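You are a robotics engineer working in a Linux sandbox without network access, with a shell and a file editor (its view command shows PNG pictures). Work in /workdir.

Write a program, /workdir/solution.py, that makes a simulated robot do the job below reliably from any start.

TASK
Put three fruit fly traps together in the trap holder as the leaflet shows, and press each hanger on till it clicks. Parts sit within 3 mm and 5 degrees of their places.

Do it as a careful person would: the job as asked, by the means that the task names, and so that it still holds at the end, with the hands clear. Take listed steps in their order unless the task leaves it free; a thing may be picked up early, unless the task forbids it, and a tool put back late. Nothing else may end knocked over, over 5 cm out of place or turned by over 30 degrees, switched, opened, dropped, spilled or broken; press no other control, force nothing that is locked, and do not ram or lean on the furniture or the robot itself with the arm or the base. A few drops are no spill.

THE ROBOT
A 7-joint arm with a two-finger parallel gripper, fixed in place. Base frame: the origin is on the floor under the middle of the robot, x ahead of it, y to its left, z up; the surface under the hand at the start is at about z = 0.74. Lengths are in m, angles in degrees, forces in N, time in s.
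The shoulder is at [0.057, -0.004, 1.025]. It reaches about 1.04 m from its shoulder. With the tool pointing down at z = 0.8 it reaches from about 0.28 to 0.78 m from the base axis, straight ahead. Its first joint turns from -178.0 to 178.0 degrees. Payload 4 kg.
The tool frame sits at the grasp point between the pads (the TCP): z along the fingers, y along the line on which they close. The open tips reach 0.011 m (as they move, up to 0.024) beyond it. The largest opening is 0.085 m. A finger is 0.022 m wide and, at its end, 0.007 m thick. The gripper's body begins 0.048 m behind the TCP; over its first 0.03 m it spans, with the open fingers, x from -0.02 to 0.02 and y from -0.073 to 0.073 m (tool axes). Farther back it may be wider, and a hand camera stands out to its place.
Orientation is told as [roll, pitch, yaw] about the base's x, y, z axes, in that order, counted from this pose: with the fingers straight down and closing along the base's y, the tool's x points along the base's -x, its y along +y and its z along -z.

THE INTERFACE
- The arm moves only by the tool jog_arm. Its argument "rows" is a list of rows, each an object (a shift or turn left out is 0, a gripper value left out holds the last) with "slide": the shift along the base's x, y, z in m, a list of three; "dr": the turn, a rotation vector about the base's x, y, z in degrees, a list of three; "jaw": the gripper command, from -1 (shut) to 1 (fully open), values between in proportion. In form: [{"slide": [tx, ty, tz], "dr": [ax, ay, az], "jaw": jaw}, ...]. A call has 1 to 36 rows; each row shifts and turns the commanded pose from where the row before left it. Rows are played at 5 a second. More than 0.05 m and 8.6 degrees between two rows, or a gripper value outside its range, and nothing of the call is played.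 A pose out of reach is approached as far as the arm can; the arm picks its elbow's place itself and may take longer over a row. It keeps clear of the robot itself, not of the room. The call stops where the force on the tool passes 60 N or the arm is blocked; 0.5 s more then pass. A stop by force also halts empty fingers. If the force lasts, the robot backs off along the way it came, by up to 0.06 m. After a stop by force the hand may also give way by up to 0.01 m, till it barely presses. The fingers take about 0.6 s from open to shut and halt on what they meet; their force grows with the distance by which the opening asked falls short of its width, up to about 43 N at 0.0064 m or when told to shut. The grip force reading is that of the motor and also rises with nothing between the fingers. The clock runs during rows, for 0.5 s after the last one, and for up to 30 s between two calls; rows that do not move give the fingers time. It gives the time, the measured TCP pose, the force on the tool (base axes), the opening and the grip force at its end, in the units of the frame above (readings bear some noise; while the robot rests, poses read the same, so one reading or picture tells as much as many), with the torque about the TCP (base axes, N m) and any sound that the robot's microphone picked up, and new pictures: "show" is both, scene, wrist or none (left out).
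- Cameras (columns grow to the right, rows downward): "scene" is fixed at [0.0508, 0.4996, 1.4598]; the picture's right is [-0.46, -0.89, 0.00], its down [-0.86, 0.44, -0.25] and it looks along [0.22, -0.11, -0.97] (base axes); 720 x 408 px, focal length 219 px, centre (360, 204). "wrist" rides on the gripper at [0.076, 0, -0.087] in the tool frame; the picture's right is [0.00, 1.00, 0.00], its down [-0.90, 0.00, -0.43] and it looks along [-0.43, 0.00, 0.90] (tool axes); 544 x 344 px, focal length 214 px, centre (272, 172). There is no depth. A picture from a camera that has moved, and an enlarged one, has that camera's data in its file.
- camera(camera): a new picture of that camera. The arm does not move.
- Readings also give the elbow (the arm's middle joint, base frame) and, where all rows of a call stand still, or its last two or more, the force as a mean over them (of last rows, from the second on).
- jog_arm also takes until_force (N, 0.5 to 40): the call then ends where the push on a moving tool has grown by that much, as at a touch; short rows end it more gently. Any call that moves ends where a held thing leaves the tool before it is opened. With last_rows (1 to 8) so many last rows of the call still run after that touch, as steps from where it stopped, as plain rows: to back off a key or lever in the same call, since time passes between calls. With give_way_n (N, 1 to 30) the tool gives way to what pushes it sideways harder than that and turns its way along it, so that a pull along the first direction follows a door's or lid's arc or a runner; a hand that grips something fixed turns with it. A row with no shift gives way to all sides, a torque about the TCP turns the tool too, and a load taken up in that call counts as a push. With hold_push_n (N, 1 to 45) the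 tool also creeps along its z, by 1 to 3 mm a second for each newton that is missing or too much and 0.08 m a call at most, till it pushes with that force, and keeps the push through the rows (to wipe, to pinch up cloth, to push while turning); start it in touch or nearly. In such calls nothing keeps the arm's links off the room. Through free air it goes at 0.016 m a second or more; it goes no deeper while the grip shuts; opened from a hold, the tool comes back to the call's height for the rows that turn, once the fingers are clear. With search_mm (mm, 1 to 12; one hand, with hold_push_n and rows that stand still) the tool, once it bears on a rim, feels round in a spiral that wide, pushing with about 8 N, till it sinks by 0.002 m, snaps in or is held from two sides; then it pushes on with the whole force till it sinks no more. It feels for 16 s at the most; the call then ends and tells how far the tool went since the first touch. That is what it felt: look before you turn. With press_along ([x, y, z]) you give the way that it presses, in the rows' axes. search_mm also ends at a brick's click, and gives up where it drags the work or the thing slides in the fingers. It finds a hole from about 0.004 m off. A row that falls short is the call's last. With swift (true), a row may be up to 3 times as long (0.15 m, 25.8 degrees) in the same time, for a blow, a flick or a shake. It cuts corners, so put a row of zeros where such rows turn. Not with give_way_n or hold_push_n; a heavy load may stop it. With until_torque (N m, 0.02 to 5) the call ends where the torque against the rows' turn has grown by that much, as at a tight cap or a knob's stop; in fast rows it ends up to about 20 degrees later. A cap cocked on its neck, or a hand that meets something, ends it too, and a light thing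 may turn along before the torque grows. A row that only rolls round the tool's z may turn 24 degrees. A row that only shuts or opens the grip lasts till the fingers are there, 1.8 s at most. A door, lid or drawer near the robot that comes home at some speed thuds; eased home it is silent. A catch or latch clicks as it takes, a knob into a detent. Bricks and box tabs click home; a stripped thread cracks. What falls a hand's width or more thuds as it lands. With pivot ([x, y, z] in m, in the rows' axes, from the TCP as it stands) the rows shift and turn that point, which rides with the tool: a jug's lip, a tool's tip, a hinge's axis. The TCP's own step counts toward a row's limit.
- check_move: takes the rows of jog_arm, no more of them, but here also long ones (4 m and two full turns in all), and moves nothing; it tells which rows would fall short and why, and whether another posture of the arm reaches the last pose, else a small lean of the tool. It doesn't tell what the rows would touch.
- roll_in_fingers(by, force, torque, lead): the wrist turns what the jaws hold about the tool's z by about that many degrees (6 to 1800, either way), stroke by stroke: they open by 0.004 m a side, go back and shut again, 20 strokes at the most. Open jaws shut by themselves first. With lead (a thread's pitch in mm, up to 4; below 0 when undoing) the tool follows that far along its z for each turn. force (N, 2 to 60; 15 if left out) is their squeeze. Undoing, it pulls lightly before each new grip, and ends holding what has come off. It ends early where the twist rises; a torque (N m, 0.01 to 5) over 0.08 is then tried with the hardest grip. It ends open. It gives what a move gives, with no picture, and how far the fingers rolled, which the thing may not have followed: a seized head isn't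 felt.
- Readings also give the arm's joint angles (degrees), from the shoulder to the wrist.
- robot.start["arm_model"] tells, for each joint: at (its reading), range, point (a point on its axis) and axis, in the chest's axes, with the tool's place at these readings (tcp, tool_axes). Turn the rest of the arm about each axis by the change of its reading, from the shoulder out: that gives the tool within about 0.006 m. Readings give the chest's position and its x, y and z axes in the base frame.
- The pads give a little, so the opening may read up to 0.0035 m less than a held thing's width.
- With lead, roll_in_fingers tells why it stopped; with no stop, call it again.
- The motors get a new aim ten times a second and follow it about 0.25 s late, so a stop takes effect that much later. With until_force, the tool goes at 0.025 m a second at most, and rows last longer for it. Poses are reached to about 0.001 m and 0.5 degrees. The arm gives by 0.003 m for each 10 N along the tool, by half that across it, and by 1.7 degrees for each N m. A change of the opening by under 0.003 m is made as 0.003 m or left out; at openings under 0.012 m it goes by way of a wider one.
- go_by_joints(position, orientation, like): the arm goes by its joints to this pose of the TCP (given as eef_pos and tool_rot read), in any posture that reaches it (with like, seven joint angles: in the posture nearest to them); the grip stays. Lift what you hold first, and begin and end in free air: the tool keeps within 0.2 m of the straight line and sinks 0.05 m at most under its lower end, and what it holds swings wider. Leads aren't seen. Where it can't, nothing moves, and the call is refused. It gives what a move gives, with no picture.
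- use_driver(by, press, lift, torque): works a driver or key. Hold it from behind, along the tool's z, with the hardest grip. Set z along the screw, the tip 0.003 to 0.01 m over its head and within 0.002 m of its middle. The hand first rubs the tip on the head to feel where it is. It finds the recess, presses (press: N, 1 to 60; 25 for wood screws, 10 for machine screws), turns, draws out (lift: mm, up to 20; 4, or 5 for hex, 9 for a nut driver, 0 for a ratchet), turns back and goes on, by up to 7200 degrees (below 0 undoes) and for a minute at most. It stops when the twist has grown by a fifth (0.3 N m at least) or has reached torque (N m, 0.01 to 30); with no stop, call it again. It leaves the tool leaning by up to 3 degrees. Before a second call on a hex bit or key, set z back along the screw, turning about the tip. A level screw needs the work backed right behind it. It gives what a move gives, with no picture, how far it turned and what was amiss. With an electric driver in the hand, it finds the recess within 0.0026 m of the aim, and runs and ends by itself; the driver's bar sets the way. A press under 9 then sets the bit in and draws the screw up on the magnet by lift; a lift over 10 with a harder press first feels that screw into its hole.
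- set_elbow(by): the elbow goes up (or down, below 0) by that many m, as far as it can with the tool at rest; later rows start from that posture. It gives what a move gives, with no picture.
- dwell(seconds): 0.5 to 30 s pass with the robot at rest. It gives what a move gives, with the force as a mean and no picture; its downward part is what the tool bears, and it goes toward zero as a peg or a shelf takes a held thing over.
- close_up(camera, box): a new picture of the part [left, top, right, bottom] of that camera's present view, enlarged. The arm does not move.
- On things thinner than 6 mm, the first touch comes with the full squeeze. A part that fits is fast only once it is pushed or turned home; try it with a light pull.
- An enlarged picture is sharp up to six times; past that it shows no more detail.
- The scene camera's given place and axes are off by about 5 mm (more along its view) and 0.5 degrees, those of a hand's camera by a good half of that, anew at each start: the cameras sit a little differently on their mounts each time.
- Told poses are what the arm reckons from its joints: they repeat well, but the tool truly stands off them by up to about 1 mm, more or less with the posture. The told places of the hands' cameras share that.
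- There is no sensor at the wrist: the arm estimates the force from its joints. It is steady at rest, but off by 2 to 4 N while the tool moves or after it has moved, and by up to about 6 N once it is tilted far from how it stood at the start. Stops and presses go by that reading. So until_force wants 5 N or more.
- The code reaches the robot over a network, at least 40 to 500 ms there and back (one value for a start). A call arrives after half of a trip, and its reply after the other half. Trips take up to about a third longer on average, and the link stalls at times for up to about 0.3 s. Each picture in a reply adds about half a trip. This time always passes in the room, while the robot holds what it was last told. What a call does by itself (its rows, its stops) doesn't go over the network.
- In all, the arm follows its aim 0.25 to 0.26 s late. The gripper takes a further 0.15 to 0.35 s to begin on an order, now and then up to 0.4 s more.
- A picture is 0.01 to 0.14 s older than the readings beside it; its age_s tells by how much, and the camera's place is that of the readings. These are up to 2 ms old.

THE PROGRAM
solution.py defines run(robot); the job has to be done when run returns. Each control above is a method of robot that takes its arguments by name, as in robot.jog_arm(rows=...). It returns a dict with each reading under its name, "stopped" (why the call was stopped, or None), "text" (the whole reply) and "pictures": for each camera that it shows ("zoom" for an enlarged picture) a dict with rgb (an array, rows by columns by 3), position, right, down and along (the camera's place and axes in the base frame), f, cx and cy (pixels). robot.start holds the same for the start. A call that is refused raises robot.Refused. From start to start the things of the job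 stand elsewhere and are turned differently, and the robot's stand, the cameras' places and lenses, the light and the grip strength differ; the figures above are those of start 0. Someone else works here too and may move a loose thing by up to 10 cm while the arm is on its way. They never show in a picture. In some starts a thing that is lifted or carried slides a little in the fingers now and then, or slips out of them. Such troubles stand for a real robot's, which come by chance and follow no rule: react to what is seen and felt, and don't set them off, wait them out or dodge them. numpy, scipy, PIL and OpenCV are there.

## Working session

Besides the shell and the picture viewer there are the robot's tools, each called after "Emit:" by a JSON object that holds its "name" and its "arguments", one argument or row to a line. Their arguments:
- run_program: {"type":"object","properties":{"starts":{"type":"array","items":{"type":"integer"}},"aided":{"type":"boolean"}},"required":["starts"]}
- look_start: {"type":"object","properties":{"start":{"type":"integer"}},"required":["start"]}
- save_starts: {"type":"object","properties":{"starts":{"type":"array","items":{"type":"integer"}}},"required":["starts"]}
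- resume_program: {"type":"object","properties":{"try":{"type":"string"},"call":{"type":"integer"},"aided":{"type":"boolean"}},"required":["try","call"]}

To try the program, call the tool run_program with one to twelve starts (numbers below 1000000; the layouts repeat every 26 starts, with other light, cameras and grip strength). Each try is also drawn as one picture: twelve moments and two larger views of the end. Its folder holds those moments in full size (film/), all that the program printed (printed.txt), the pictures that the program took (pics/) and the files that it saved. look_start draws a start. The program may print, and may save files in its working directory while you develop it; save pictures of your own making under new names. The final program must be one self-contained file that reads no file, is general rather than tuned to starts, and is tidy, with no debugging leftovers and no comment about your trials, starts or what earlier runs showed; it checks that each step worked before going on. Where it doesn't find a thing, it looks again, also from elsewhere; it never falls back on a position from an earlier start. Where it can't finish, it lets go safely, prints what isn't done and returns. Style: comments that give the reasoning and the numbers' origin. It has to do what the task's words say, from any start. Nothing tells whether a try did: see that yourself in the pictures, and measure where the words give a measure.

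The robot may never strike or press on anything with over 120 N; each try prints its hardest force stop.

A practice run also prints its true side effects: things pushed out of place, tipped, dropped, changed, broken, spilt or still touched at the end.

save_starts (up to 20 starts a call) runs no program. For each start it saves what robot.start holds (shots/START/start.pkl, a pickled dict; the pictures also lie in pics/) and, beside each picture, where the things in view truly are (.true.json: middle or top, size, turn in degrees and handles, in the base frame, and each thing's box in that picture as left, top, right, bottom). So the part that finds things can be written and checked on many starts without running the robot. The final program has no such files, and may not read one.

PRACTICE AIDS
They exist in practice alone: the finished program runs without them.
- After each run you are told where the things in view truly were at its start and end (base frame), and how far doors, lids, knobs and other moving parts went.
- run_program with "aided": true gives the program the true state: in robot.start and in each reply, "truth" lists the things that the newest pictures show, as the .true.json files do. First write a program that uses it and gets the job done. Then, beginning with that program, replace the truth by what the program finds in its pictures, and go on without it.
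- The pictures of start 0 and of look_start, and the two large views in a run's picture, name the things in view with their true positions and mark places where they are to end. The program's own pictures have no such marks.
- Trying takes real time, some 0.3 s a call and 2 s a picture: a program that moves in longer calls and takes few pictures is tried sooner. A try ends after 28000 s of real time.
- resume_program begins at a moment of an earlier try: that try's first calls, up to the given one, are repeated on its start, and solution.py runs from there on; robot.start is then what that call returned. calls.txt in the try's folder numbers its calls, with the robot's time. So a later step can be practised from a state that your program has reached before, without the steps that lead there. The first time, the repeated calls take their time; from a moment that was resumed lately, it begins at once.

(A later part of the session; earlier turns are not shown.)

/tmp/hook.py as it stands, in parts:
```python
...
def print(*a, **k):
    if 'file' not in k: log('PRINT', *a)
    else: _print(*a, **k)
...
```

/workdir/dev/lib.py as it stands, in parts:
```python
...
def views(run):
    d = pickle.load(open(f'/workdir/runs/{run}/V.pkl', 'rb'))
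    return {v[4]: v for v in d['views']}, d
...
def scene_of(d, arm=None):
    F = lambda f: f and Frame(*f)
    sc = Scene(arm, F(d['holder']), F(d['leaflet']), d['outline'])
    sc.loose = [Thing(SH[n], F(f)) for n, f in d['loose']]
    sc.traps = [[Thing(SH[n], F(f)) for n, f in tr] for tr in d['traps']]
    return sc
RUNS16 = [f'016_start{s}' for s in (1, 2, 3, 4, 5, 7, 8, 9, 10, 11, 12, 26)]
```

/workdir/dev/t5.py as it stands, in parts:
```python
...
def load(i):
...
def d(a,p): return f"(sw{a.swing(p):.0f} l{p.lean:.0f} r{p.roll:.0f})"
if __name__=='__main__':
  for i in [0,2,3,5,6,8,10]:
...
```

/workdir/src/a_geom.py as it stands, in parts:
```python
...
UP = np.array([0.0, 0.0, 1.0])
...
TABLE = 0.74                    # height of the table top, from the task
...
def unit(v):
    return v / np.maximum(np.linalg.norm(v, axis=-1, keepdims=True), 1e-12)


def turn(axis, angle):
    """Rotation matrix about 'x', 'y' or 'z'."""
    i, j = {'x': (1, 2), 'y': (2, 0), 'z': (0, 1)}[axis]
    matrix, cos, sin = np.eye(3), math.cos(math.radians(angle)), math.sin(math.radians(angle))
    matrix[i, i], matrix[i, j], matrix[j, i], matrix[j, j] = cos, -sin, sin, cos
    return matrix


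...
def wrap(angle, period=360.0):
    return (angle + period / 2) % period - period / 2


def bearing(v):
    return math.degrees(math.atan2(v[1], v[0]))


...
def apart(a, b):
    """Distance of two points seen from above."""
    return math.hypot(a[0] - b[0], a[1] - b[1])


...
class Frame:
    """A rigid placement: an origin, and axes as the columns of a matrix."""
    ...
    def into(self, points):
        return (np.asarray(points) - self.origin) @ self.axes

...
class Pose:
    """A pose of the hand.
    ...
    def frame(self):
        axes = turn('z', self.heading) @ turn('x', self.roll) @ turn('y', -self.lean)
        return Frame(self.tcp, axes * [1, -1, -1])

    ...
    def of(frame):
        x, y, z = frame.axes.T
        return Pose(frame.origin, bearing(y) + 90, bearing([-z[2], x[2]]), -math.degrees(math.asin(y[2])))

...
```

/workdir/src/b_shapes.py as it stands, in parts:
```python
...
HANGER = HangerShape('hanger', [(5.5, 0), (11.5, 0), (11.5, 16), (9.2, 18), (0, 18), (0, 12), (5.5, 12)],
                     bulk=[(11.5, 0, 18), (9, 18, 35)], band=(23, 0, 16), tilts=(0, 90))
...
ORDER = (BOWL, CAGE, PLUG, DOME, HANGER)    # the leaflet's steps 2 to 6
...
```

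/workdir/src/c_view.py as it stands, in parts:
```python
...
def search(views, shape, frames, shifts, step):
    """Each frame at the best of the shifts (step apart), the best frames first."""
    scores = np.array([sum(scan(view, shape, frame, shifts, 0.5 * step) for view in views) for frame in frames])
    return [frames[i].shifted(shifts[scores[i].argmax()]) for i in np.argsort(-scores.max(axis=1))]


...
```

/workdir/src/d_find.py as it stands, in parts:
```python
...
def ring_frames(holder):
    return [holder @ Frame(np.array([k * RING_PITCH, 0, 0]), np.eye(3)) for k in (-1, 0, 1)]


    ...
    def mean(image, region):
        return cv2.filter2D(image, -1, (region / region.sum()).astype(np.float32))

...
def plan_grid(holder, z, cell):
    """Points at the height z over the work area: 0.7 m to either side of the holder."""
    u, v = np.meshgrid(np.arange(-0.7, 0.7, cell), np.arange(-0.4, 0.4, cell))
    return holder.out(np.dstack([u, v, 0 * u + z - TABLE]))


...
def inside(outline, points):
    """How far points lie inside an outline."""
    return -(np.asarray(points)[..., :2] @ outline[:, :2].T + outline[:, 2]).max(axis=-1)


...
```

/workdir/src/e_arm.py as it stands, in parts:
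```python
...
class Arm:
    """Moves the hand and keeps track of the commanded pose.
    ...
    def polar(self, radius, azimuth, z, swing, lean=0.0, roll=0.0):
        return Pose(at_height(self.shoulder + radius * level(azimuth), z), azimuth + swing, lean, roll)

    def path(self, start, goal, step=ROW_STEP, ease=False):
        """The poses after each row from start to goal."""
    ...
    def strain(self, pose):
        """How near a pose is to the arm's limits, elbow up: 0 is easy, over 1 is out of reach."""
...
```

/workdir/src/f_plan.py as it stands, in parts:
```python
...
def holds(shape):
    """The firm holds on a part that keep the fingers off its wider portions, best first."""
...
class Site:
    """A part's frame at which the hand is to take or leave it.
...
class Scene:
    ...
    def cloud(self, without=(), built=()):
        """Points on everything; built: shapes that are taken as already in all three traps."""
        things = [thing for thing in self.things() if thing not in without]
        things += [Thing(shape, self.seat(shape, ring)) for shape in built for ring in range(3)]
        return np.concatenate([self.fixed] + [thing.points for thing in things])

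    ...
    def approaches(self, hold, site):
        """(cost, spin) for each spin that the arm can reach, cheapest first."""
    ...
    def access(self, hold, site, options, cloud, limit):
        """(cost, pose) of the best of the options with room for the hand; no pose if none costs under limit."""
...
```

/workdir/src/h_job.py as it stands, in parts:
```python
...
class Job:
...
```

```bash
cd /workdir; ls shots | tr '\n' ' '; ls runs | tr '\n' ' '; cat > dev/u2.py <<'E'
from lib import *
import os
from PIL import Image
rows = {}
for f in glob.glob('/workdir/runs/*/pics/000_wrist.png') + glob.glob('/workdir/shots/*/pics/*wrist.png'):
    m = re.search(r'runs/(\d+)_start(\d+)', f)
    if m and int(m.group(1)) in (9, 17, 18, 19, 20): continue
    s = int(m.group(2)) if m else int(re.search(r'shots/(\d+)', f).group(1))
    im = np.asarray(Image.open(f).convert('RGB')).astype(np.float32); g = im.mean(2)
    noise = np.median(np.abs(g - cv2.GaussianBlur(g, (0, 0), 1.5))) * 1.48
    # sharpness: ratio of gradient at two scales on the strongest edges of the fingers
    sub = g[230:, :]
    gr = lambda s_: np.hypot(*[cv2.Sobel(cv2.GaussianBlur(sub, (0, 0), s_), cv2.CV_32F, *d, ksize=1) for d in ((1, 0), (0, 1))])
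    a, b = gr(.6), gr(2.0); k = (b > np.percentile(b, 98.5))
    rows[s] = (np.percentile(a[k] / b[k], 90), noise, np.median(g), (im.max(2) > 250).mean())
for s, r in sorted(rows.items(), key=lambda x: x[1][0]): print(s, np.array(r))
E
cd dev; python3 u2.py
```

```text
0 1 10 11 12 2 3 4 5 6 7 8 9 002_start1 003_start1 004_start1 005_start1 006_start1 007_start1 008_start12 008_start4 009_start4 010_start0 010_start10 010_start2 010_start3 010_start5 010_start6 010_start8 011_start0 012_start5 013_start0 014_start0 014_start5 014_start6 014_start8 015_start0 016_start1 016_start10 016_start11 016_start12 016_start2 016_start26 016_start3 016_start4 016_start5 016_start7 016_start8 016_start9 017_start8 018_start4 019_start4 020_start8 3 [  1.72   2.39 111.33   0.  ]
11 [  2.09   1.96 101.     0.  ]
9 [ 2.29  1.51 86.33  0.  ]
10 [ 2.36  1.41 97.    0.  ]
12 [ 2.37  2.05 97.67  0.  ]
2 [  2.43   2.56 106.33   0.  ]
6 [  2.47   1.02 101.67   0.  ]
26 [  2.49   1.37 123.33   0.  ]
7 [  2.49   1.06 123.     0.  ]
1 [ 2.61  0.99 98.33  0.01]
8 [  2.64   2.31 121.33   0.  ]
0 [  2.65   2.04 112.     0.  ]
4 [  2.67   1.51 122.67   0.  ]
5 [  2.9    1.24 115.67   0.01]
```

Emit:
{"name": "save_starts", "arguments": {
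  "starts": [27,28,29,30,31,32,33,34,35,36,37,38,52,53,54,55,56,57,58,59]
}}

```text
shots/27: start.pkl, pics/000_scene.true.json, pics/000_wrist.true.json
shots/28: start.pkl, pics/000_scene.true.json, pics/000_wrist.true.json
shots/29: start.pkl, pics/000_scene.true.json, pics/000_wrist.true.json
shots/30: start.pkl, pics/000_scene.true.json, pics/000_wrist.true.json
shots/31: start.pkl, pics/000_scene.true.json, pics/000_wrist.true.json
shots/32: start.pkl, pics/000_scene.true.json, pics/000_wrist.true.json
shots/33: start.pkl, pics/000_scene.true.json, pics/000_wrist.true.json
shots/34: start.pkl, pics/000_scene.true.json, pics/000_wrist.true.json
shots/35: start.pkl, pics/000_scene.true.json, pics/000_wrist.true.json
shots/36: start.pkl, pics/000_scene.true.json, pics/000_wrist.true.json
shots/37: start.pkl, pics/000_scene.true.json, pics/000_wrist.true.json
shots/38: start.pkl, pics/000_scene.true.json, pics/000_wrist.true.json
shots/52: start.pkl, pics/000_scene.true.json, pics/000_wrist.true.json
shots/53: start.pkl, pics/000_scene.true.json, pics/000_wrist.true.json
shots/54: start.pkl, pics/000_scene.true.json, pics/000_wrist.true.json
shots/55: start.pkl, pics/000_scene.true.json, pics/000_wrist.true.json
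shots/56: start.pkl, pics/000_scene.true.json, pics/000_wrist.true.json
shots/57: start.pkl, pics/000_scene.true.json, pics/000_wrist.true.json
shots/58: start.pkl, pics/000_scene.true.json, pics/000_wrist.true.json
shots/59: start.pkl, pics/000_scene.true.json, pics/000_wrist.true.json
```

Emit:
{"name": "save_starts", "arguments": {
  "starts": [60,61,62,63,64,78,79,80,81,82,83,84,85,86,87,88,89,90,104,105]
}}

```text
shots/60: start.pkl, pics/000_scene.true.json, pics/000_wrist.true.json
shots/61: start.pkl, pics/000_scene.true.json, pics/000_wrist.true.json
shots/62: start.pkl, pics/000_scene.true.json, pics/000_wrist.true.json
shots/63: start.pkl, pics/000_scene.true.json, pics/000_wrist.true.json
shots/64: start.pkl, pics/000_scene.true.json, pics/000_wrist.true.json
shots/78: start.pkl, pics/000_scene.true.json, pics/000_wrist.true.json
shots/79: start.pkl, pics/000_scene.true.json, pics/000_wrist.true.json
shots/80: start.pkl, pics/000_scene.true.json, pics/000_wrist.true.json
shots/81: start.pkl, pics/000_scene.true.json, pics/000_wrist.true.json
shots/82: start.pkl, pics/000_scene.true.json, pics/000_wrist.true.json
shots/83: start.pkl, pics/000_scene.true.json, pics/000_wrist.true.json
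shots/84: start.pkl, pics/000_scene.true.json, pics/000_wrist.true.json
shots/85: start.pkl, pics/000_scene.true.json, pics/000_wrist.true.json
shots/86: start.pkl, pics/000_scene.true.json, pics/000_wrist.true.json
shots/87: start.pkl, pics/000_scene.true.json, pics/000_wrist.true.json
shots/88: start.pkl, pics/000_scene.true.json, pics/000_wrist.true.json
shots/89: start.pkl, pics/000_scene.true.json, pics/000_wrist.true.json
shots/90: start.pkl, pics/000_scene.true.json, pics/000_wrist.true.json
shots/104: start.pkl, pics/000_scene.true.json, pics/000_wrist.true.json
shots/105: start.pkl, pics/000_scene.true.json, pics/000_wrist.true.json
```

```bash
cd /workdir/dev; python3 u2.py | awk '{printf "%s | ", $0; if (NR%3==0) print ""}'; echo; cat t_mast.py; python3 - <<'E'
import pickle, numpy as np
np.set_printoptions(precision=3, suppress=True, linewidth=200)
for s in list(range(13)) + list(range(27, 39)) + list(range(52, 65)):
    S = pickle.load(open(f'/workdir/shots/{s}/start.pkl', 'rb')); p = S['pictures']['scene']
    print(s, np.array(p['position']), np.array(p['along']), round(p['f']), round(S['pictures']['wrist']['f']), np.array(S['eef_pos']), S['chest position'][2])
E
```

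```text
3 [  1.72   2.39 111.33   0.  ] | 60 [ 1.73  1.34 96.67  0.01] | 87 [ 1.88  2.61 90.33  0.  ] | 
89 [  1.94   2.16 142.     0.  ] | 64 [  1.95   2.22 102.     0.  ] | 82 [  1.96   1.73 110.33   0.  ] | 
55 [  1.98   1.8  140.33   0.  ] | 28 [  2.03   2.15 130.67   0.  ] | 104 [  2.05   1.58 155.67   0.  ] | 
81 [  2.07   1.03 107.33   0.  ] | 31 [  2.09   1.03 119.67   0.  ] | 11 [  2.09   1.96 101.     0.  ] | 
63 [  2.1    1.84 139.67   0.  ] | 29 [  2.14   1.03 101.33   0.  ] | 88 [  2.16   0.99 101.33   0.  ] | 
32 [ 2.17  2.06 99.    0.  ] | 79 [  2.18   1.36 103.67   0.  ] | 52 [  2.25   1.52 103.33   0.  ] | 
9 [ 2.29  1.51 86.33  0.  ] | 10 [ 2.36  1.41 97.    0.  ] | 12 [ 2.37  2.05 97.67  0.  ] | 
34 [  2.38   1.83 162.     0.02] | 2 [  2.43   2.56 106.33   0.  ] | 90 [ 2.47  1.61 85.    0.  ] | 
6 [  2.47   1.02 101.67   0.  ] | 105 [  2.48   1.   134.67   0.  ] | 26 [  2.49   1.37 123.33   0.  ] | 
37 [  2.49   1.37 130.67   0.  ] | 7 [  2.49   1.06 123.     0.  ] | 84 [ 2.52  2.38 92.    0.  ] | 
78 [  2.52   1.06 133.     0.  ] | 38 [ 2.54  1.81 99.67  0.  ] | 61 [  2.55   2.01 117.33   0.  ] | 
57 [  2.56   2.95 122.     0.  ] | 53 [  2.56   0.97 116.67   0.  ] | 36 [  2.57   1.68 109.     0.  ] | 
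86 [ 2.59  2.43 82.67  0.  ] | 1 [ 2.61  0.99 98.33  0.01] | 30 [ 2.63  1.68 98.33  0.  ] | 
8 [  2.64   2.31 121.33   0.  ] | 80 [ 2.64  1.35 76.33  0.  ] | 0 [  2.65   2.04 112.     0.  ] | 
4 [  2.67   1.51 122.67   0.  ] | 83 [ 2.69  1.13 93.67  0.  ] | 56 [ 2.73  2.25 90.67  0.  ] | 
54 [  2.73   1.04 107.     0.  ] | 62 [ 2.75  1.96 91.33  0.  ] | 85 [  2.76   1.73 109.     0.  ] | 
58 [  2.77   1.56 114.     0.  ] | 33 [  2.81   2.3  117.     0.  ] | 35 [  2.83   1.29 127.67   0.  ] | 
5 [  2.9    1.24 115.67   0.01] | 59 [  2.9    2.45 140.67   0.  ] | 27 [  3.04   1.52 108.     0.  ] | 

FULL_OPENING=.085
def run(robot):
    a=Arm(robot)
    c=np.array(robot.start['pictures']['scene']['position']);az=a.azimuth(c)
    a.move(a.aim.at(1.08));a.move(a.polar(.5,az-55,1.08,90));print(a.reply['joint angles'],a.upper,a.fore,a.wrist,a.shoulder)
    a.raise_elbow();print(a.reply['joint angles'])
    a.move(a.polar(.55,az-45,1.2,90,100));print(a.reply['joint angles'])
    robot.camera(camera='wrist')
0 [0.051 0.5   1.46 ] [ 0.221 -0.113 -0.969] 219 214 [0.456 0.058 1.078] 1.0247
1 [0.4  0.65 1.46] [-0.107 -0.086 -0.991] 219 214 [0.025 0.459 0.986] 1.0248
2 [0.399 0.649 1.46 ] [-0.224 -0.22  -0.95 ] 245 214 [0.474 0.269 1.031] 1.0247
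3 [0.051 0.501 1.46 ] [ 0.376  0.238 -0.896] 219 214 [-0.074  0.462  0.99 ] 1.0249
4 [0.053 0.501 1.301] [ 0.717  0.204 -0.666] 219 214 [ 0.54  -0.061  0.983] 1.0247
5 [0.399 0.649 1.3  ] [-0.233 -0.292 -0.927] 219 214 [0.261 0.379 1.058] 1.025
6 [ 0.402 -0.649  1.461] [ 0.589  0.418 -0.692] 243 214 [0.419 0.217 1.078] 1.0247
7 [ 0.399 -0.498  1.46 ] [-0.212  0.658 -0.723] 340 214 [0.318 0.334 0.999] 1.0248
8 [0.399 0.649 1.46 ] [-0.341 -0.298 -0.892] 270 214 [0.491 0.09  1.012] 1.0249
9 [0.399 0.649 1.46 ] [-0.36  -0.221 -0.906] 247 214 [0.174 0.425 0.996] 1.0249
10 [ 0.052 -0.498  1.301] [ 0.63   0.476 -0.613] 338 214 [ 0.359 -0.287  1.086] 1.0248
11 [0.4   0.649 1.46 ] [-0.007 -0.214 -0.977] 262 214 [0.308 0.378 1.007] 1.0248
12 [0.399 0.498 1.301] [-0.278 -0.625 -0.73 ] 265 214 [ 0.307 -0.33   1.02 ] 1.025
27 [0.221 0.65  1.3  ] [ 0.343 -0.069 -0.937] 219 214 [0.41  0.229 0.996] 1.0247
28 [0.052 0.649 1.46 ] [ 0.479 -0.297 -0.826] 275 214 [0.451 0.087 1.091] 1.0248
29 [0.05 0.65 1.46] [ 0.14   0.078 -0.987] 240 214 [-0.027  0.459  1.049] 1.0249
30 [0.052 0.65  1.301] [ 0.702  0.032 -0.711] 238 214 [0.32  0.331 1.009] 1.0248
31 [0.399 0.649 1.46 ] [-0.29  -0.338 -0.895] 282 214 [0.421 0.185 1.037] 1.0247
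32 [ 0.402 -0.498  1.461] [ 0.499  0.468 -0.73 ] 258 214 [0.377 0.33  1.015] 1.0247
33 [0.399 0.499 1.459] [-0.169 -0.26  -0.951] 256 214 [0.458 0.04  1.062] 1.0249
34 [0.052 0.65  1.46 ] [ 0.428 -0.051 -0.902] 219 214 [0.434 0.153 1.056] 1.0248
35 [0.051 0.5   1.46 ] [ 0.312 -0.11  -0.944] 256 214 [0.406 0.155 1.032] 1.0248
36 [ 0.221 -0.498  1.3  ] [ 0.248  0.579 -0.777] 274 214 [0.496 0.055 0.997] 1.0248
37 [0.4   0.499 1.3  ] [-0.142 -0.14  -0.98 ] 236 214 [0.368 0.275 1.026] 1.0246
38 [0.4   0.498 1.461] [ 0.068 -0.64  -0.765] 334 214 [ 0.285 -0.361  1.023] 1.0248
52 [0.4   0.649 1.46 ] [-0.049 -0.293 -0.955] 323 214 [0.027 0.459 1.032] 1.0248
53 [0.401 0.5   1.46 ] [ 0.296 -0.024 -0.955] 219 214 [0.451 0.089 1.05 ] 1.0248
54 [0.22  0.649 1.3  ] [-0.042 -0.186 -0.982] 219 214 [0.375 0.307 1.016] 1.0247
55 [0.4  0.5  1.46] [ 0.026 -0.088 -0.996] 219 214 [0.464 0.209 1.053] 1.0249
56 [0.221 0.5   1.46 ] [ 0.28  -0.098 -0.955] 314 214 [0.103 0.421 0.998] 1.025
57 [0.219 0.649 1.46 ] [-0.255 -0.366 -0.895] 231 214 [0.266 0.337 1.046] 1.0248
58 [0.053 0.499 1.301] [ 0.746 -0.232 -0.625] 246 214 [ 0.348 -0.254  1.   ] 1.0246
59 [0.221 0.649 1.459] [ 0.325 -0.154 -0.933] 219 214 [0.542 0.044 1.013] 1.0249
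60 [0.399 0.649 1.46 ] [-0.29  -0.149 -0.945] 295 214 [0.088 0.451 1.031] 1.0248
61 [0.051 0.65  1.3  ] [ 0.221  0.039 -0.975] 219 214 [0.474 0.265 1.047] 1.0248
62 [0.401 0.498 1.3  ] [ 0.14  -0.619 -0.773] 247 214 [ 0.525 -0.135  1.027] 1.0248
63 [0.051 0.5   1.46 ] [ 0.332  0.136 -0.933] 219 214 [0.449 0.1   1.091] 1.0248
64 [ 0.401 -0.498  1.46 ] [ 0.188  0.419 -0.888] 289 214 [ 0.47  -0.038  1.085] 1.0246
```

```bash
cd /workdir; ls runs/016_start3/film runs/015_start0/film runs/011_start0 runs/012_start5; python3 -c "
from PIL import Image
print(Image.open('runs/016_start3/film.png').size)"; grep -n "#45[01]\|#44[0-9]" runs/016_start3/log.txt | head; sed -n 440,453p runs/016_start3/calls.txt
```

```text
runs/011_start0:
V.pkl
calls.txt
film
film.png
log.txt
o011.jpg
o012.jpg
o013.jpg
o014.jpg
o015.jpg
o016.jpg
o017.jpg
o018.jpg
o019.jpg
o020.jpg
o021.jpg
o022.jpg
o023.jpg
o024.jpg
o025.jpg
o026.jpg
o027.jpg
o028.jpg
o029.jpg
o030.jpg
o031.jpg
o032.jpg
o033.jpg
o034.jpg
o035.jpg
o036.jpg
o037.jpg
o038.jpg
o039.jpg
pics
printed.txt
solution.py
texts.txt

runs/012_start5:
V.pkl
calls.txt
dev.txt
film
film.png
log.txt
o011.jpg
o012.jpg
o013.jpg
o014.jpg
o015.jpg
o016.jpg
o017.jpg
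o018.jpg
o019.jpg
o020.jpg
pics
printed.txt
solution.py
texts.txt

runs/015_start0/film:
00_0s.png
01_5s.png
02_12s.png
03_17s.png
04_24s.png
05_32s.png
06_32s.png
07_39s.png
08_56s.png
09_62s.png
10_69s.png
11_69s.png

runs/016_start3/film:
00_0s.png
01_57s.png
02_124s.png
03_188s.png
04_278s.png
05_446s.png
06_582s.png
07_799s.png
08_1110s.png
09_1400s.png
10_1642s.png
11_1900s.png
(1280, 1000)
440 1263.5 s jog_arm
441 1263.6 s camera
442 1266.4 s jog_arm
443 1266.6 s camera
444 1269.4 s jog_arm
445 1269.6 s camera
446 1272.4 s jog_arm
447 1273.7 s set_elbow
448 1273.9 s camera
449 1276.7 s jog_arm
450 1278.2 s set_elbow
451 1278.3 s camera
452 1280.6 s jog_arm
453 1281.7 s jog_arm
```

View /workdir/runs/016_start3/film.png

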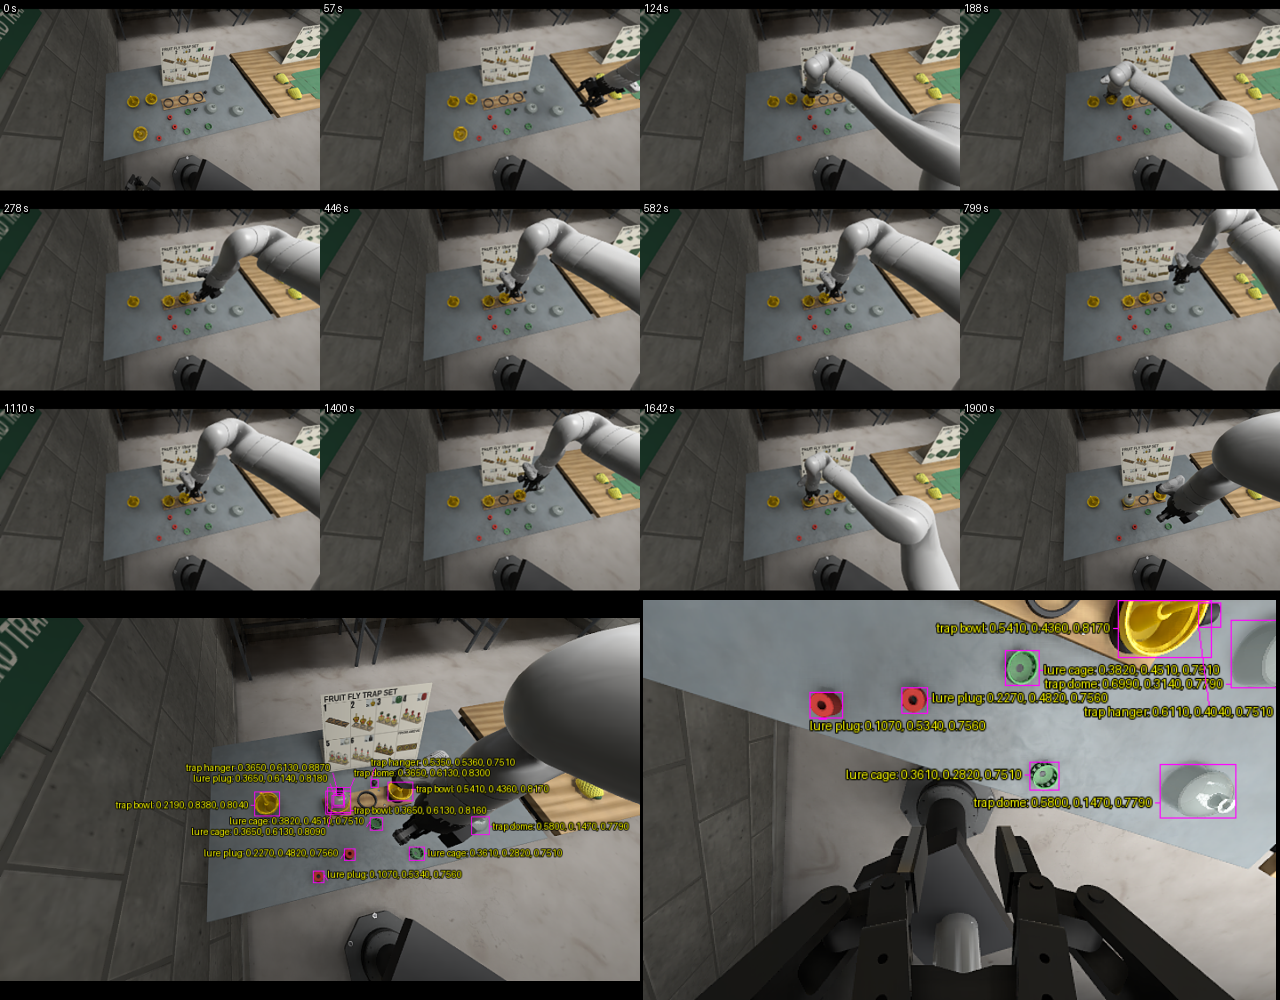

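```bash
cd /workdir; ls runs/016_start3/pics | grep png | sed -n 1,14p | tr '\n' ' '; grep -c "robot's body" runs/016_start3/log.txt; grep "robot's body" runs/016_start3/log.txt | grep '#' | cut -c1-150 | awk 'NR%6==1'; python3 - <<'E'
import sys; sys.path.insert(0,'/workdir/dev')
from lib import *
from PIL import Image
V,d=views('016_start3')
for n in range(1,9): print(n, np.array(V[n][0]['position']))
Image.fromarray(np.vstack([np.hstack([V[n][0]['rgb'] for n in (2,3)]), np.hstack([V[n][0]['rgb'] for n in (6,7)])])).save('/workdir/m1.png')
E
```

```text
000_scene.png 000_wrist.png 002_wrist.png 004_wrist.png 007_wrist.png 009_wrist.png 012_wrist.png 014_wrist.png 017_zoom.png 019_zoom.png 022_zoom.png 026_zoom.png 030_zoom.png 033_zoom.png 6
1 [0.05 0.5  1.46]
2 [-0.18  0.47  1.15]
3 [0.01 0.52 1.15]
4 [0.21 0.5  1.15]
5 [0.39 0.41 1.15]
6 [0.52 0.26 1.15]
7 [0.59 0.07 1.15]
8 [0.27 0.55 1.02]
```

View /workdir/m1.png

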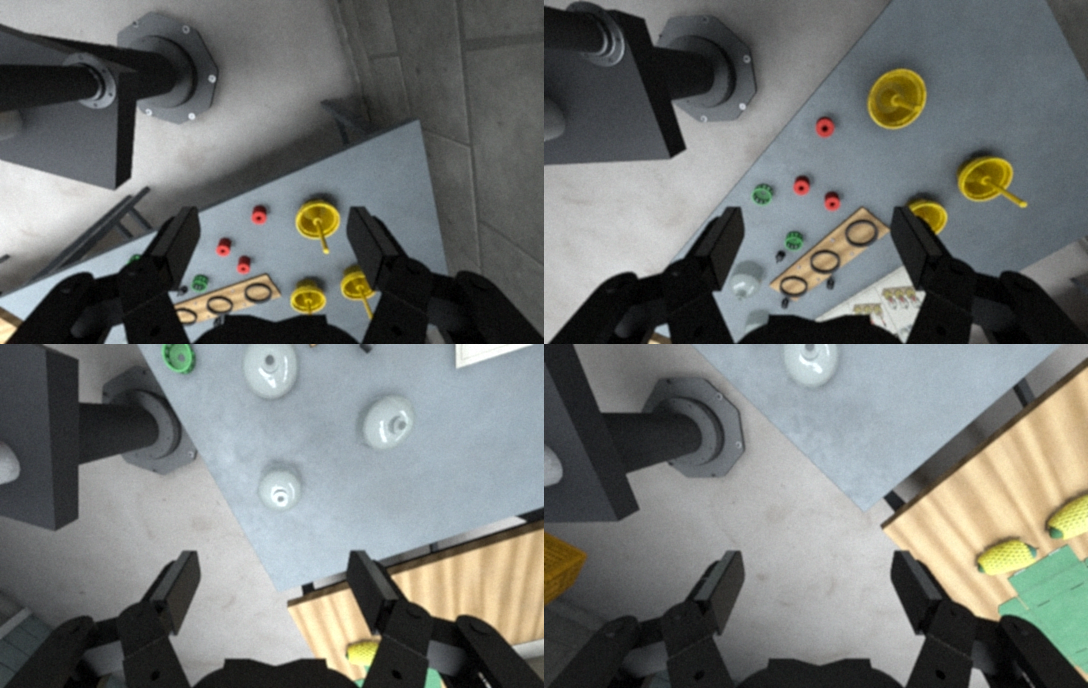

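```bash
cd /workdir; python3 - <<'E'
import pickle, numpy as np
np.set_printoptions(precision=3, suppress=True, linewidth=200)
S = pickle.load(open('/workdir/shots/0/start.pkl', 'rb'))
for k,v in S['arm_model'].items(): print(k, np.array(v))
print(S['text'][:1500])
E
cat > dev/u3.py <<'E'
from lib import *
for run in RUNS16:
    V, d = views(run); sc = scene_of(d['scene']); sh = np.array([.057, -.004, 1.025])
    H = sc.holder
    c = [np.array(S.ring_frames(H)[k].origin) for k in range(3)]
    # outline extents in holder axes
    g = plan_grid(H, TABLE, .01); ins = H.into(g[inside(sc.outline, g) > 0])
    print(run[4:], 'r', np.array([apart(p, sh) for p in c]), 'az', round(bearing(H.origin - sh)), 'normal-az', round(wrap(bearing(H.axes[:, 1]) - bearing(H.origin - sh))), 'table', ins[:, 0].min().round(2), ins[:, 0].max().round(2), ins[:, 1].min().round(2), ins[:, 1].max().round(2), 'leaflet', sc.leaflet and H.into(sc.leaflet.origin)[:2])
E
cd dev; python3 u3.py
```

```text
at [-34.91  22.58 -63.04  85.19  20.08  84.37 151.76]
range [[-175.  175.]
 [-126.  126.]
 [-175.  175.]
 [   2.  145.]
 [-175.  175.]
 [-117.  117.]
 [-175.  175.]]
point [[ 0.06   0.    -0.128]
 [ 0.057 -0.004  0.   ]
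 [ 0.119 -0.056  0.194]
 [ 0.183 -0.097  0.391]
 [ 0.363  0.007  0.373]
 [ 0.456  0.057  0.363]
 [ 0.456  0.057  0.195]]
axis [[ 0.     0.     1.   ]
 [ 0.572  0.82   0.   ]
 [-0.315  0.22  -0.923]
 [-0.415  0.843  0.342]
 [-0.877 -0.471  0.096]
 [-0.473  0.881  0.001]
 [-0.002 -0.001  1.   ]]
slides [False False False False False False False]
tcp [0.456 0.058 0.053]
tool_axes [[-1.    -0.    -0.002]
 [-0.     1.     0.001]
 [ 0.002  0.001 -1.   ]]
time_s: 0.0
eef_pos: [0.4563, 0.0578, 1.0778]
tool_rot: [0.1, -0.1, 0.0]
force: [0.0, 0.0, 0.0]
moment: [0.0, 0.0, 0.0]
opening: 0.0852
grip_force: 0.1
joint angles: [-34.9, 22.6, -63.0, 85.2, 20.1, 84.4, 151.8]
elbow: [0.1831, -0.0968, 1.415]
chest position: [-0.0001, 0.0001, 1.0247]
chest axes: [[1.0, 0.0004, 0.0], [-0.0004, 1.0, 0.0], [0.0, 0.0, 1.0]]
start1 r [0.61 0.6  0.62] az 44 normal-az 1 table -0.61 0.62 -0.29 0.39 leaflet [0.05 0.19]
start2 r [0.63 0.6  0.61] az 49 normal-az -4 table -0.61 0.61 -0.28 0.39 leaflet [0.04 0.14]
start3 r [0.69 0.66 0.65] az 53 normal-az -8 table -0.62 0.62 -0.29 0.39 leaflet [0.08 0.16]
start4 r [0.56 0.55 0.57] az 44 normal-az 1 table -0.61 0.62 -0.28 0.39 leaflet [0.1  0.16]
start5 r [0.58 0.55 0.56] az 49 normal-az -5 table -0.61 0.62 -0.29 0.39 leaflet [-0.05  0.18]
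start7 r [0.58 0.55 0.56] az 49 normal-az -4 table -0.61 0.62 -0.29 0.39 leaflet [0.09 0.15]
start8 r [0.59 0.56 0.55] az 55 normal-az -10 table -0.61 0.62 -0.29 0.39 leaflet [0.04 0.18]
start9 r [0.62 0.6  0.61] az 49 normal-az -4 table -0.62 0.62 -0.29 0.39 leaflet [-0.01  0.18]
start10 r [0.49 0.49 0.51] az -6 normal-az 5 table -0.61 0.61 -0.29 0.39 leaflet [0.05 0.18]
start11 r [0.63 0.6  0.61] az 49 normal-az -4 table -0.62 0.62 -0.29 0.39 leaflet [0.01 0.18]
start12 r [0.48 0.49 0.53] az -11 normal-az 11 table -0.61 0.62 -0.29 0.39 leaflet [-0.06  0.18]
start26 r [0.64 0.61 0.6 ] az 54 normal-az -9 table -0.61 0.62 -0.28 0.39 leaflet [-0.02  0.19]
```

```bash
cd /workdir; cat > dev/u4.py <<'E'
from lib import *
St = pickle.load(open('/workdir/shots/0/start.pkl', 'rb'))
class R: start = St
a = Arm(R)
def joints(pose):
    x, _, finger = pose.frame.axes.T
    w = pose.tcp - a.wrist * finger - a.shoulder; span = np.linalg.norm(w); ahead = w / span
    along = (span ** 2 + a.upper ** 2 - a.fore ** 2) / (2 * span)
    elbow = ahead * along + unit(UP - ahead * ahead[2]) * np.sqrt(max(a.upper ** 2 - along ** 2, 0))
    fore = unit(w - elbow); side = unit(np.cross(UP, w))       # joint 4's axis
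    hinge = unit(np.cross(fore, finger))                        # joint 6's axis
    j6 = np.degrees(np.arccos(fore @ finger))
    j5 = bearing([hinge @ side, np.cross(side, hinge) @ fore])
    out = np.cross(finger, hinge)                               # the outer side of the bend
    j7 = bearing([x @ out, x @ hinge])
    return np.array([j5, j6, j7]).round()
if __name__ == '__main__':
  print(joints(a.polar(.6, 0, .9, 40)), joints(a.polar(.6, 0, .9, -40)))
  for r in (.5, .6, .68):
    for L in (50, 70, 90):
        print(r, L, *[f'{s}:{joints(a.polar(r, 0, .89, s, L))}{a.strain(a.polar(r, 0, .89, s, L)):.1f}'.replace('.]', ']').replace('. ', ' ') for s in (0, 15, 30, 45, 60, 75, 90, 120)])
  print(joints(Pose.of(Frame(np.array([0.2046, 0.3811, 0.771]), Rotation.from_euler('xyz', [-0.2, -39.9, -59.8], degrees=True).as_matrix() * [-1, 1, -1]))))
E
cd dev; python3 u4.py
```

```text
[ 0. 70. 40.] [  0.  70. -40.]
0.5 50 0:[180  38 180]0.4 15:[145  38 169]0.1 30:[112  40 157]0.0 45:[ 85  47 146]0.0 60:[ 67  56 139]0.0 75:[ 54  68 137]0.0 90:[ 45  79 137]0.0 120:[ 32 103 142]0.2
0.5 70 0:[180  93 180]1.6 15:[ 148   84 -171]1.1 30:[ 121   72 -176]0.0 45:[ 97  69 171]0.0 60:[ 78  73 159]0.0 75:[ 64  82 150]0.0 90:[ 54  94 145]0.0 120:[ 43 121 138]1.7
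0.5 90 0:[180 135 180]2.8 15:[ 137  119 -156]1.5 30:[ 115   99 -161]0.0 45:[  97   91 -176]0.0 60:[ 82  91 170]0.0 75:[ 71  98 158]0.0 90:[ 63 108 148]0.6 120:[ 62 136 126]2.9
0.6 50 0:[180  26 180]0.0 15:[138  28 157]0.0 30:[103  35 140]0.0 45:[ 79  46 130]0.0 60:[ 63  58 126]0.0 75:[ 53  72 124]0.0 90:[ 45  87 124]0.0 120:[ 42 127 120]2.2
0.6 70 0:[180  70 180]0.0 15:[151  67 178]0.0 30:[123  63 170]0.0 45:[ 99  65 157]0.0 60:[ 80  73 145]0.0 75:[ 67  85 136]0.0 90:[ 59 100 129]0.0 120:[ 59 134 114]2.7
0.6 90 0:[180 108 180]0.6 15:[ 149  102 -173]0.0 30:[ 125   92 -178]0.0 45:[105  87 170]0.0 60:[ 89  90 156]0.0 75:[ 78  99 143]0.0 90:[ 73 112 128]0.9 120:[ 79 139 105]3.1
0.68 50 0:[180  16 180]0.0 15:[124  21 141]0.0 30:[ 91  32 124]0.0 45:[ 72  46 117]0.0 60:[ 59  61 114]0.0 75:[ 51  78 112]0.0 90:[ 47 100 108]0.8 120:[ 42 126 119]3.4
0.68 70 0:[180  57 180]0.0 15:[151  56 172]0.0 30:[122  56 159]0.0 45:[ 97  62 145]0.0 60:[ 79  73 133]0.0 75:[ 68  88 123]0.0 90:[ 68 111 101]1.2 120:[ 60 132 112]4.3
0.68 90 0:[180  92 180]0.0 15:[153  89 179]0.0 30:[129  83 172]0.0 45:[108  83 159]0.0 60:[ 92  88 144]0.0 75:[ 83  99 127]0.0 90:[ 85 114 101]1.7 120:[ 80 137 103]4.9
[-22.  76.  23.]
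```

```bash
cd /workdir; grep -n "grip hanger" runs/016_start{2,4,12}/log.txt | cut -c1-190; cat > dev/u5.py <<'E'
from lib import *
import time
St = pickle.load(open('/workdir/shots/0/start.pkl', 'rb'))
class R: start = St
for run in ('016_start2', '016_start4', '016_start12'):
    V, d = views(run); j = Job(R); sc = j.eyes.scene = scene_of(d['scene'], j.arm)
    for t in sc.loose:
        t0 = time.time(); cloud = sc.cloud([t]); site = Site(t.level); res = []
        for h in holds(t.shape):
            c, p = sc.access(h, site, sc.approaches(h, site), cloud, 9)
            if p: res.append((round(h.cost + c, 2), h.pitch, round(h.height * 1e3), round(h.inset * 1e3), round(p.lean), round(p.roll)))
        print(run, t.shape.name, sc.holder.into(t.middle)[:2] * 100, 'heading', round(wrap(bearing(t.frame.axis) - bearing(sc.holder.axes[:, 0]))), sorted(res)[:6], round(time.time() - t0))
E
cd dev; python3 u5.py; python3 - <<'E'
import sys; sys.path.insert(0,'/workdir/dev')
from lib import *
for s in ORDER:
    print(s.name, len(holds(s)), {p: [(round(h.height*1e3,1), round(h.inset*1e3,1), round(h.contact*1e3)) for h in holds(s) if h.pitch==p][:30] for p in (0,50,40,90,130)} if s is HANGER else '')
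E
```

```text
runs/016_start2/log.txt:3:[91] #28 grip hanger at[10.   8.   1.1] tilt90 c1.44 p-90 h13.5 i4 take(sw-95 l0 r0) leave(sw-108 l0) to[ -8.5 -16.    1.1] tilt90
runs/016_start2/log.txt:98:[905] #296 grip hanger at[  0.4 -23.3   1.1] tilt90 c1.84 p-40 h10.5 i2 take(sw101 l50 r0) leave(sw53 l-40) to[-22. -22.   0.] tilt0
runs/016_start2/log.txt:143:[1741] #499 grip hanger at[-10.  -15.8   1.1] tilt90 c1.85 p-40 h10.5 i2 take(sw-110 l50 r0) leave(sw-53 l-40) to[-26. -22.   0.] tilt0
runs/016_start2/log.txt:147:[1773] #513 grip hanger at[-26.  -22.    1.5] tilt0 c0.57 p0 h2.5 i0 take(sw-46 l0 r-0) leave(sw-106 l0) to[-12.5  -0.   13. ] tilt0
runs/016_start4/log.txt:78:[652] #235 grip hanger at[  2.8 -22.7   1.1] tilt90 c0.32 p-90 h5.5 i4 take(sw17 l0 r0) leave(sw50 l0) to[  2.9 -16.9   1.1] tilt90
runs/016_start4/log.txt:82:[716] #249 grip hanger at[  3.8 -18.1   1.1] tilt90 c1.74 p-40 h10.5 i2 take(sw53 l50 r0) leave(sw50 l-40) to[-16. -18.   0.] tilt0
runs/016_start4/log.txt:87:[744] #262 grip hanger at[-16.1 -18.    1.5] tilt0 c0.51 p0 h2.5 i0 take(sw64 l0 r-0) leave(sw77 l0) to[-12.5   0.   13. ] tilt0
runs/016_start4/log.txt:93:[788] #295 grip hanger at[-12.5   0.   14.5] tilt0 c0.51 p0 h2.5 i0 take(sw79 l0 r-0) leave(sw79 l0) to[-12.5   0.   13. ] tilt0
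runs/016_start4/log.txt:97:[821] #321 grip hanger at[-12.5  -0.2  14.5] tilt0 c0.51 p0 h2.5 i0 take(sw79 l0 r-0) leave(sw79 l0) to[-12.5  -0.2  13. ] tilt0
runs/016_start4/log.txt:101:[854] #348 grip hanger at[-12.5   0.   14.5] tilt0 c0.52 p0 h2.5 i0 take(sw81 l0 r-0) leave(sw81 l0) to[-12.5   0.   13. ] tilt0
runs/016_start12/log.txt:72:[692] #222 grip hanger at[16.8 -9.8  1.1] tilt90 c1.92 p-40 h10.5 i2 take(sw122 l50 r0) leave(sw52 l-40) to[ 28. -20.   0.] tilt0
runs/016_start12/log.txt:76:[726] #236 grip hanger at[ 28.  -20.    1.5] tilt0 c0.52 p0 h2.5 i0 take(sw52 l0 r-0) leave(sw87 l0) to[-12.5  -0.   13. ] tilt0
runs/016_start12/log.txt:84:[806] #260 grip hanger at[-12.1 -13.4   1.1] tilt90 c2.90 p-40 h10.5 i2 take(sw99 l50 r0) leave(sw51 l-40) to[-24. -14.   0.] tilt0
runs/016_start12/log.txt:88:[839] #274 grip hanger at[-24.1 -13.9   1.5] tilt0 c0.56 p0 h2.5 i0 take(sw52 l0 r-0) leave(sw101 l0) to[ 0. -0. 13.] tilt0
016_start2 hanger [19.36  1.68] heading 59 [] 3
016_start4 hanger [-1.76 -6.78] heading -4 [] 7
016_start4 hanger [13.32  6.76] heading -4 [] 4
016_start12 hanger [-3.65 14.94] heading -4 [] 2
bowl 371 
cage 418 
plug 436 
dome 146 
hanger 257 {0: [(np.float64(0.5), 0.0, 15), (np.float64(1.5), 0.0, 14), (np.float64(2.5), 0.0, 13), (np.float64(3.5), 0.0, 12), (np.float64(4.5), 0.0, 11), (np.float64(5.5), 0.0, 10), (np.float64(6.5), 0.0, 9), (np.float64(7.5), 0.0, 8), (np.float64(8.5), 0.0, 7)], 50: [(np.float64(1.5), 1.5, 16), (np.float64(2.5), 1.5, 16), (np.float64(0.5), 1.5, 14), (np.float64(3.5), 1.5, 14), (np.float64(4.5), 1.5, 14), (np.float64(5.5), 1.5, 12), (np.float64(6.5), 1.5, 12), (np.float64(7.5), 1.5, 10), (np.float64(8.5), 1.5, 10), (np.float64(9.5), 1.5, 8), (np.float64(10.5), 1.5, 8)], 40: [(np.float64(0.5), 1.5, 16), (np.float64(1.5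), 1.5, 16), (np.float64(2.5), 1.5, 15), (np.float64(3.5), 1.5, 14), (np.float64(4.5), 1.5, 13), (np.float64(5.5), 1.5, 12), (np.float64(6.5), 1.5, 11), (np.float64(7.5), 1.5, 10), (np.float64(8.5), 1.5, 9), (np.float64(9.5), 1.5, 8), (np.float64(10.5), 1.5, 7)], 90: [(np.float64(5.5), 4.0, 16), (np.float64(5.5), 9.0, 16), (np.float64(6.5), 4.0, 16), (np.float64(6.5), 9.0, 16), (np.float64(7.5), 4.0, 16), (np.float64(7.5), 9.0, 16), (np.float64(8.5), 4.0, 16), (np.float64(8.5), 9.0, 16), (np.float64(9.5), 4.0, 16), (np.float64(9.5), 9.0, 16), (np.float64(4.5), 4.0, 16), (np.float64(4.5), 9.0, 16), (np.float64(10.5), 4.0, 16), (np.float64(10.5), 9.0, 16), (np.float64(11.5), 4.0, 15), (np.float64(11.5), 9.0, 15), (np.float64(3.5), 4.0, 14), (np.float64(3.5), 9.0, 14), (np.float64(12.5), 4.0, 14), (np.float64(12.5), 9.0, 14), (np.float64(2.5), 4.0, 13), (np.float64(2.5), 9.0, 13), (np.float64(13.5), 4.0, 12), (np.float64(13.5), 9.0, 12), (np.float64(1.5), 4.0, 12), (np.float64(1.5), 9.0, 12), (np.float64(0.5), 4.0, 12), (np.float64(0.5), 9.0, 12)], 130: [(np.float64(13.5), 1.5, 16), (np.float64(12.5), 1.5, 15), (np.float64(11.5), 1.5, 14), (np.float64(10.5), 1.5, 13), (np.float64(9.5), 1.5, 12), (np.float64(8.5), 1.5, 11), (np.float64(7.5), 1.5, 10), (np.float64(6.5), 1.5, 9), (np.float64(5.5), 1.5, 8), (np.float64(4.5), 1.5, 7)]}
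```

```bash
cd /workdir; cat > dev/u6.py <<'E'
from lib import *
import matplotlib; matplotlib.use('Agg')
E
cat > dev/u6.py <<'E'
from lib import *
from PIL import Image, ImageDraw
L = {}
for run in RUNS16 + ['014_start0', '014_start6']:
    V, d = views(run); sc = scene_of(d['scene']); H = sc.holder
    T = []
    for n in range(2, 9):
        for t in V[n][3] or []:
            if not any(u['name'] == t['name'] and apart(u['centre'], t['centre']) < .004 for u in T): T.append(t)
    parts = []
    for t in T:
        s = [s for s in ORDER if s.name in t['name']]
        if not s: continue
        s = s[0]; ax = turn('z', t['yaw'] + 90) @ turn('y', 90) if t['tilt'] > 45 else np.eye(3)
        o = np.array(t['centre']) - ax[:, 2] * s.height / 2; o[2] = TABLE + (.0115 if t['tilt'] > 45 else 0)
        parts.append((s.name, (o, ax)))
    L[run] = dict(d['scene'], loose=parts, traps=[[], [], []])
pickle.dump(L, open('layouts.pkl', 'wb'))
im = Image.new('RGB', (4 * 440, 4 * 250), 'white'); D = ImageDraw.Draw(im)
for k, (run, d) in enumerate(L.items()):
    sc = scene_of(d); ox, oy = k % 4 * 440 + 220, k // 4 * 250 + 125
    P = lambda p: tuple((sc.holder.into(p)[:2] * [420, -420] + [ox, oy]).tolist())
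    D.text((ox - 200, oy - 115), f'{run} n={len(sc.loose)}', fill='black')
    for p in sc.fixed[::3]:
        if p[2] < .78: D.point(P(p), fill='gray')
    for t in sc.loose:
        for p in t.points: D.point(P(p), fill=dict(bowl='orange', cage='green', plug='red', dome='blue', hanger='black')[t.shape.name])
    print(run, [(np.round(sc.holder.into(t.frame.out([0, 0, .0175]))[:2] * 100, 1).tolist(), round(wrap(bearing(t.frame.axis) - bearing(sc.holder.axes[:, 0])))) for t in sc.loose if t.shape is HANGER])
im.save('../m1.png')
E
cd dev; python3 u6.py
```

```text
Traceback (most recent call last):
  File "/workdir/dev/u6.py", line 5, in <module>
    V, d = views(run); sc = scene_of(d['scene']); H = sc.holder
                                     ~^^^^^^^^^
KeyError: 'scene'
```

View /workdir/m1.png

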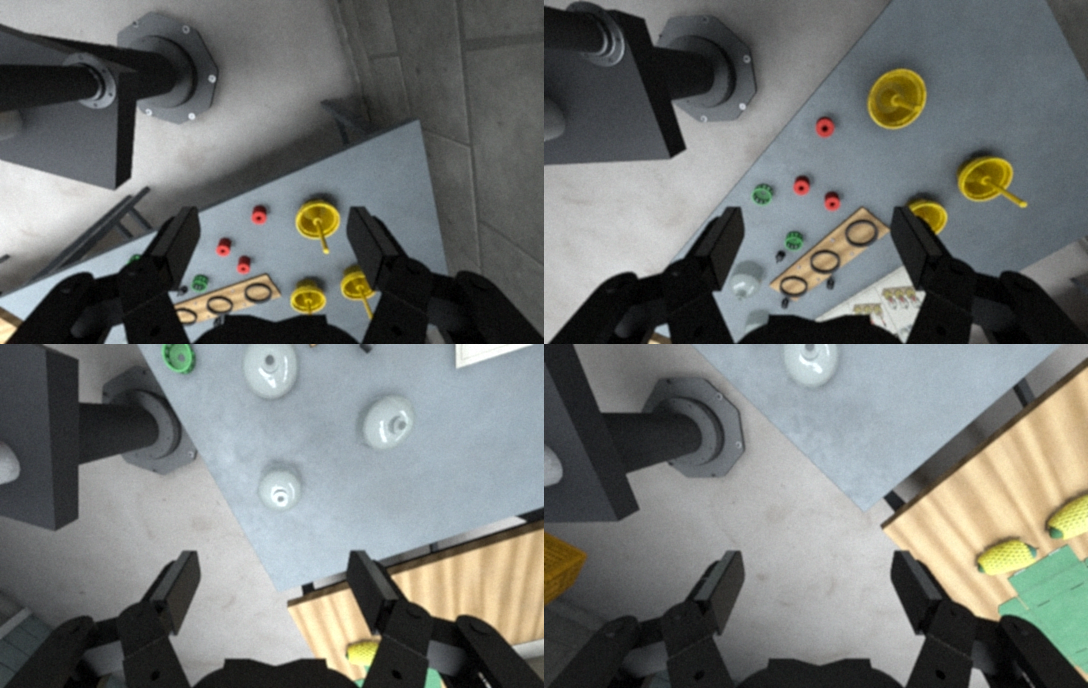

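```bash
cd /workdir/dev; sed -i "s/ + \['014_start0', '014_start6'\]//; s/4 \* 250), 'white'/3 * 250), 'white'/" u6.py; python3 u6.py
```

```text
016_start1 [([10.4, -9.5], 107), ([19.1, -11.2], -18), ([-0.4, -16.3], -18)]
016_start2 [([19.5, 1.9], 149), ([0.6, -23.2], 106), ([9.9, 8.1], -99)]
016_start3 [([5.1, 6.8], -51), ([7.4, -9.1], 105), ([19.8, 2.8], -58)]
016_start4 [([13.6, 6.8], 84), ([2.8, -22.9], 12), ([-1.4, -6.8], -5)]
016_start5 [([-8.1, -9.4], -11), ([11.9, -8.6], 119), ([26.4, -23.8], -137)]
016_start7 [([-0.5, 9.1], -56), ([11.0, -23.3], 87), ([3.5, -24.2], 95)]
016_start8 [([6.5, 6.6], -18), ([5.2, 9.9], 53), ([-13.6, -12.9], 145)]
016_start9 [([6.4, 11.1], 152), ([-9.5, -9.3], -125), ([-16.9, -10.1], -5)]
016_start10 [([2.6, 6.3], -116), ([5.8, -17.5], 146), ([36.7, 11.8], -65)]
016_start11 [([-10.4, -10.8], -70), ([25.8, -13.2], 36), ([1.5, 11.4], 47)]
016_start12 [([16.9, -9.8], 86), ([-11.8, -13.4], 97), ([-3.5, 15.0], 86)]
016_start26 [([34.5, -15.7], 38), ([-7.1, -20.4], -148), ([41.1, -2.4], 119)]
```

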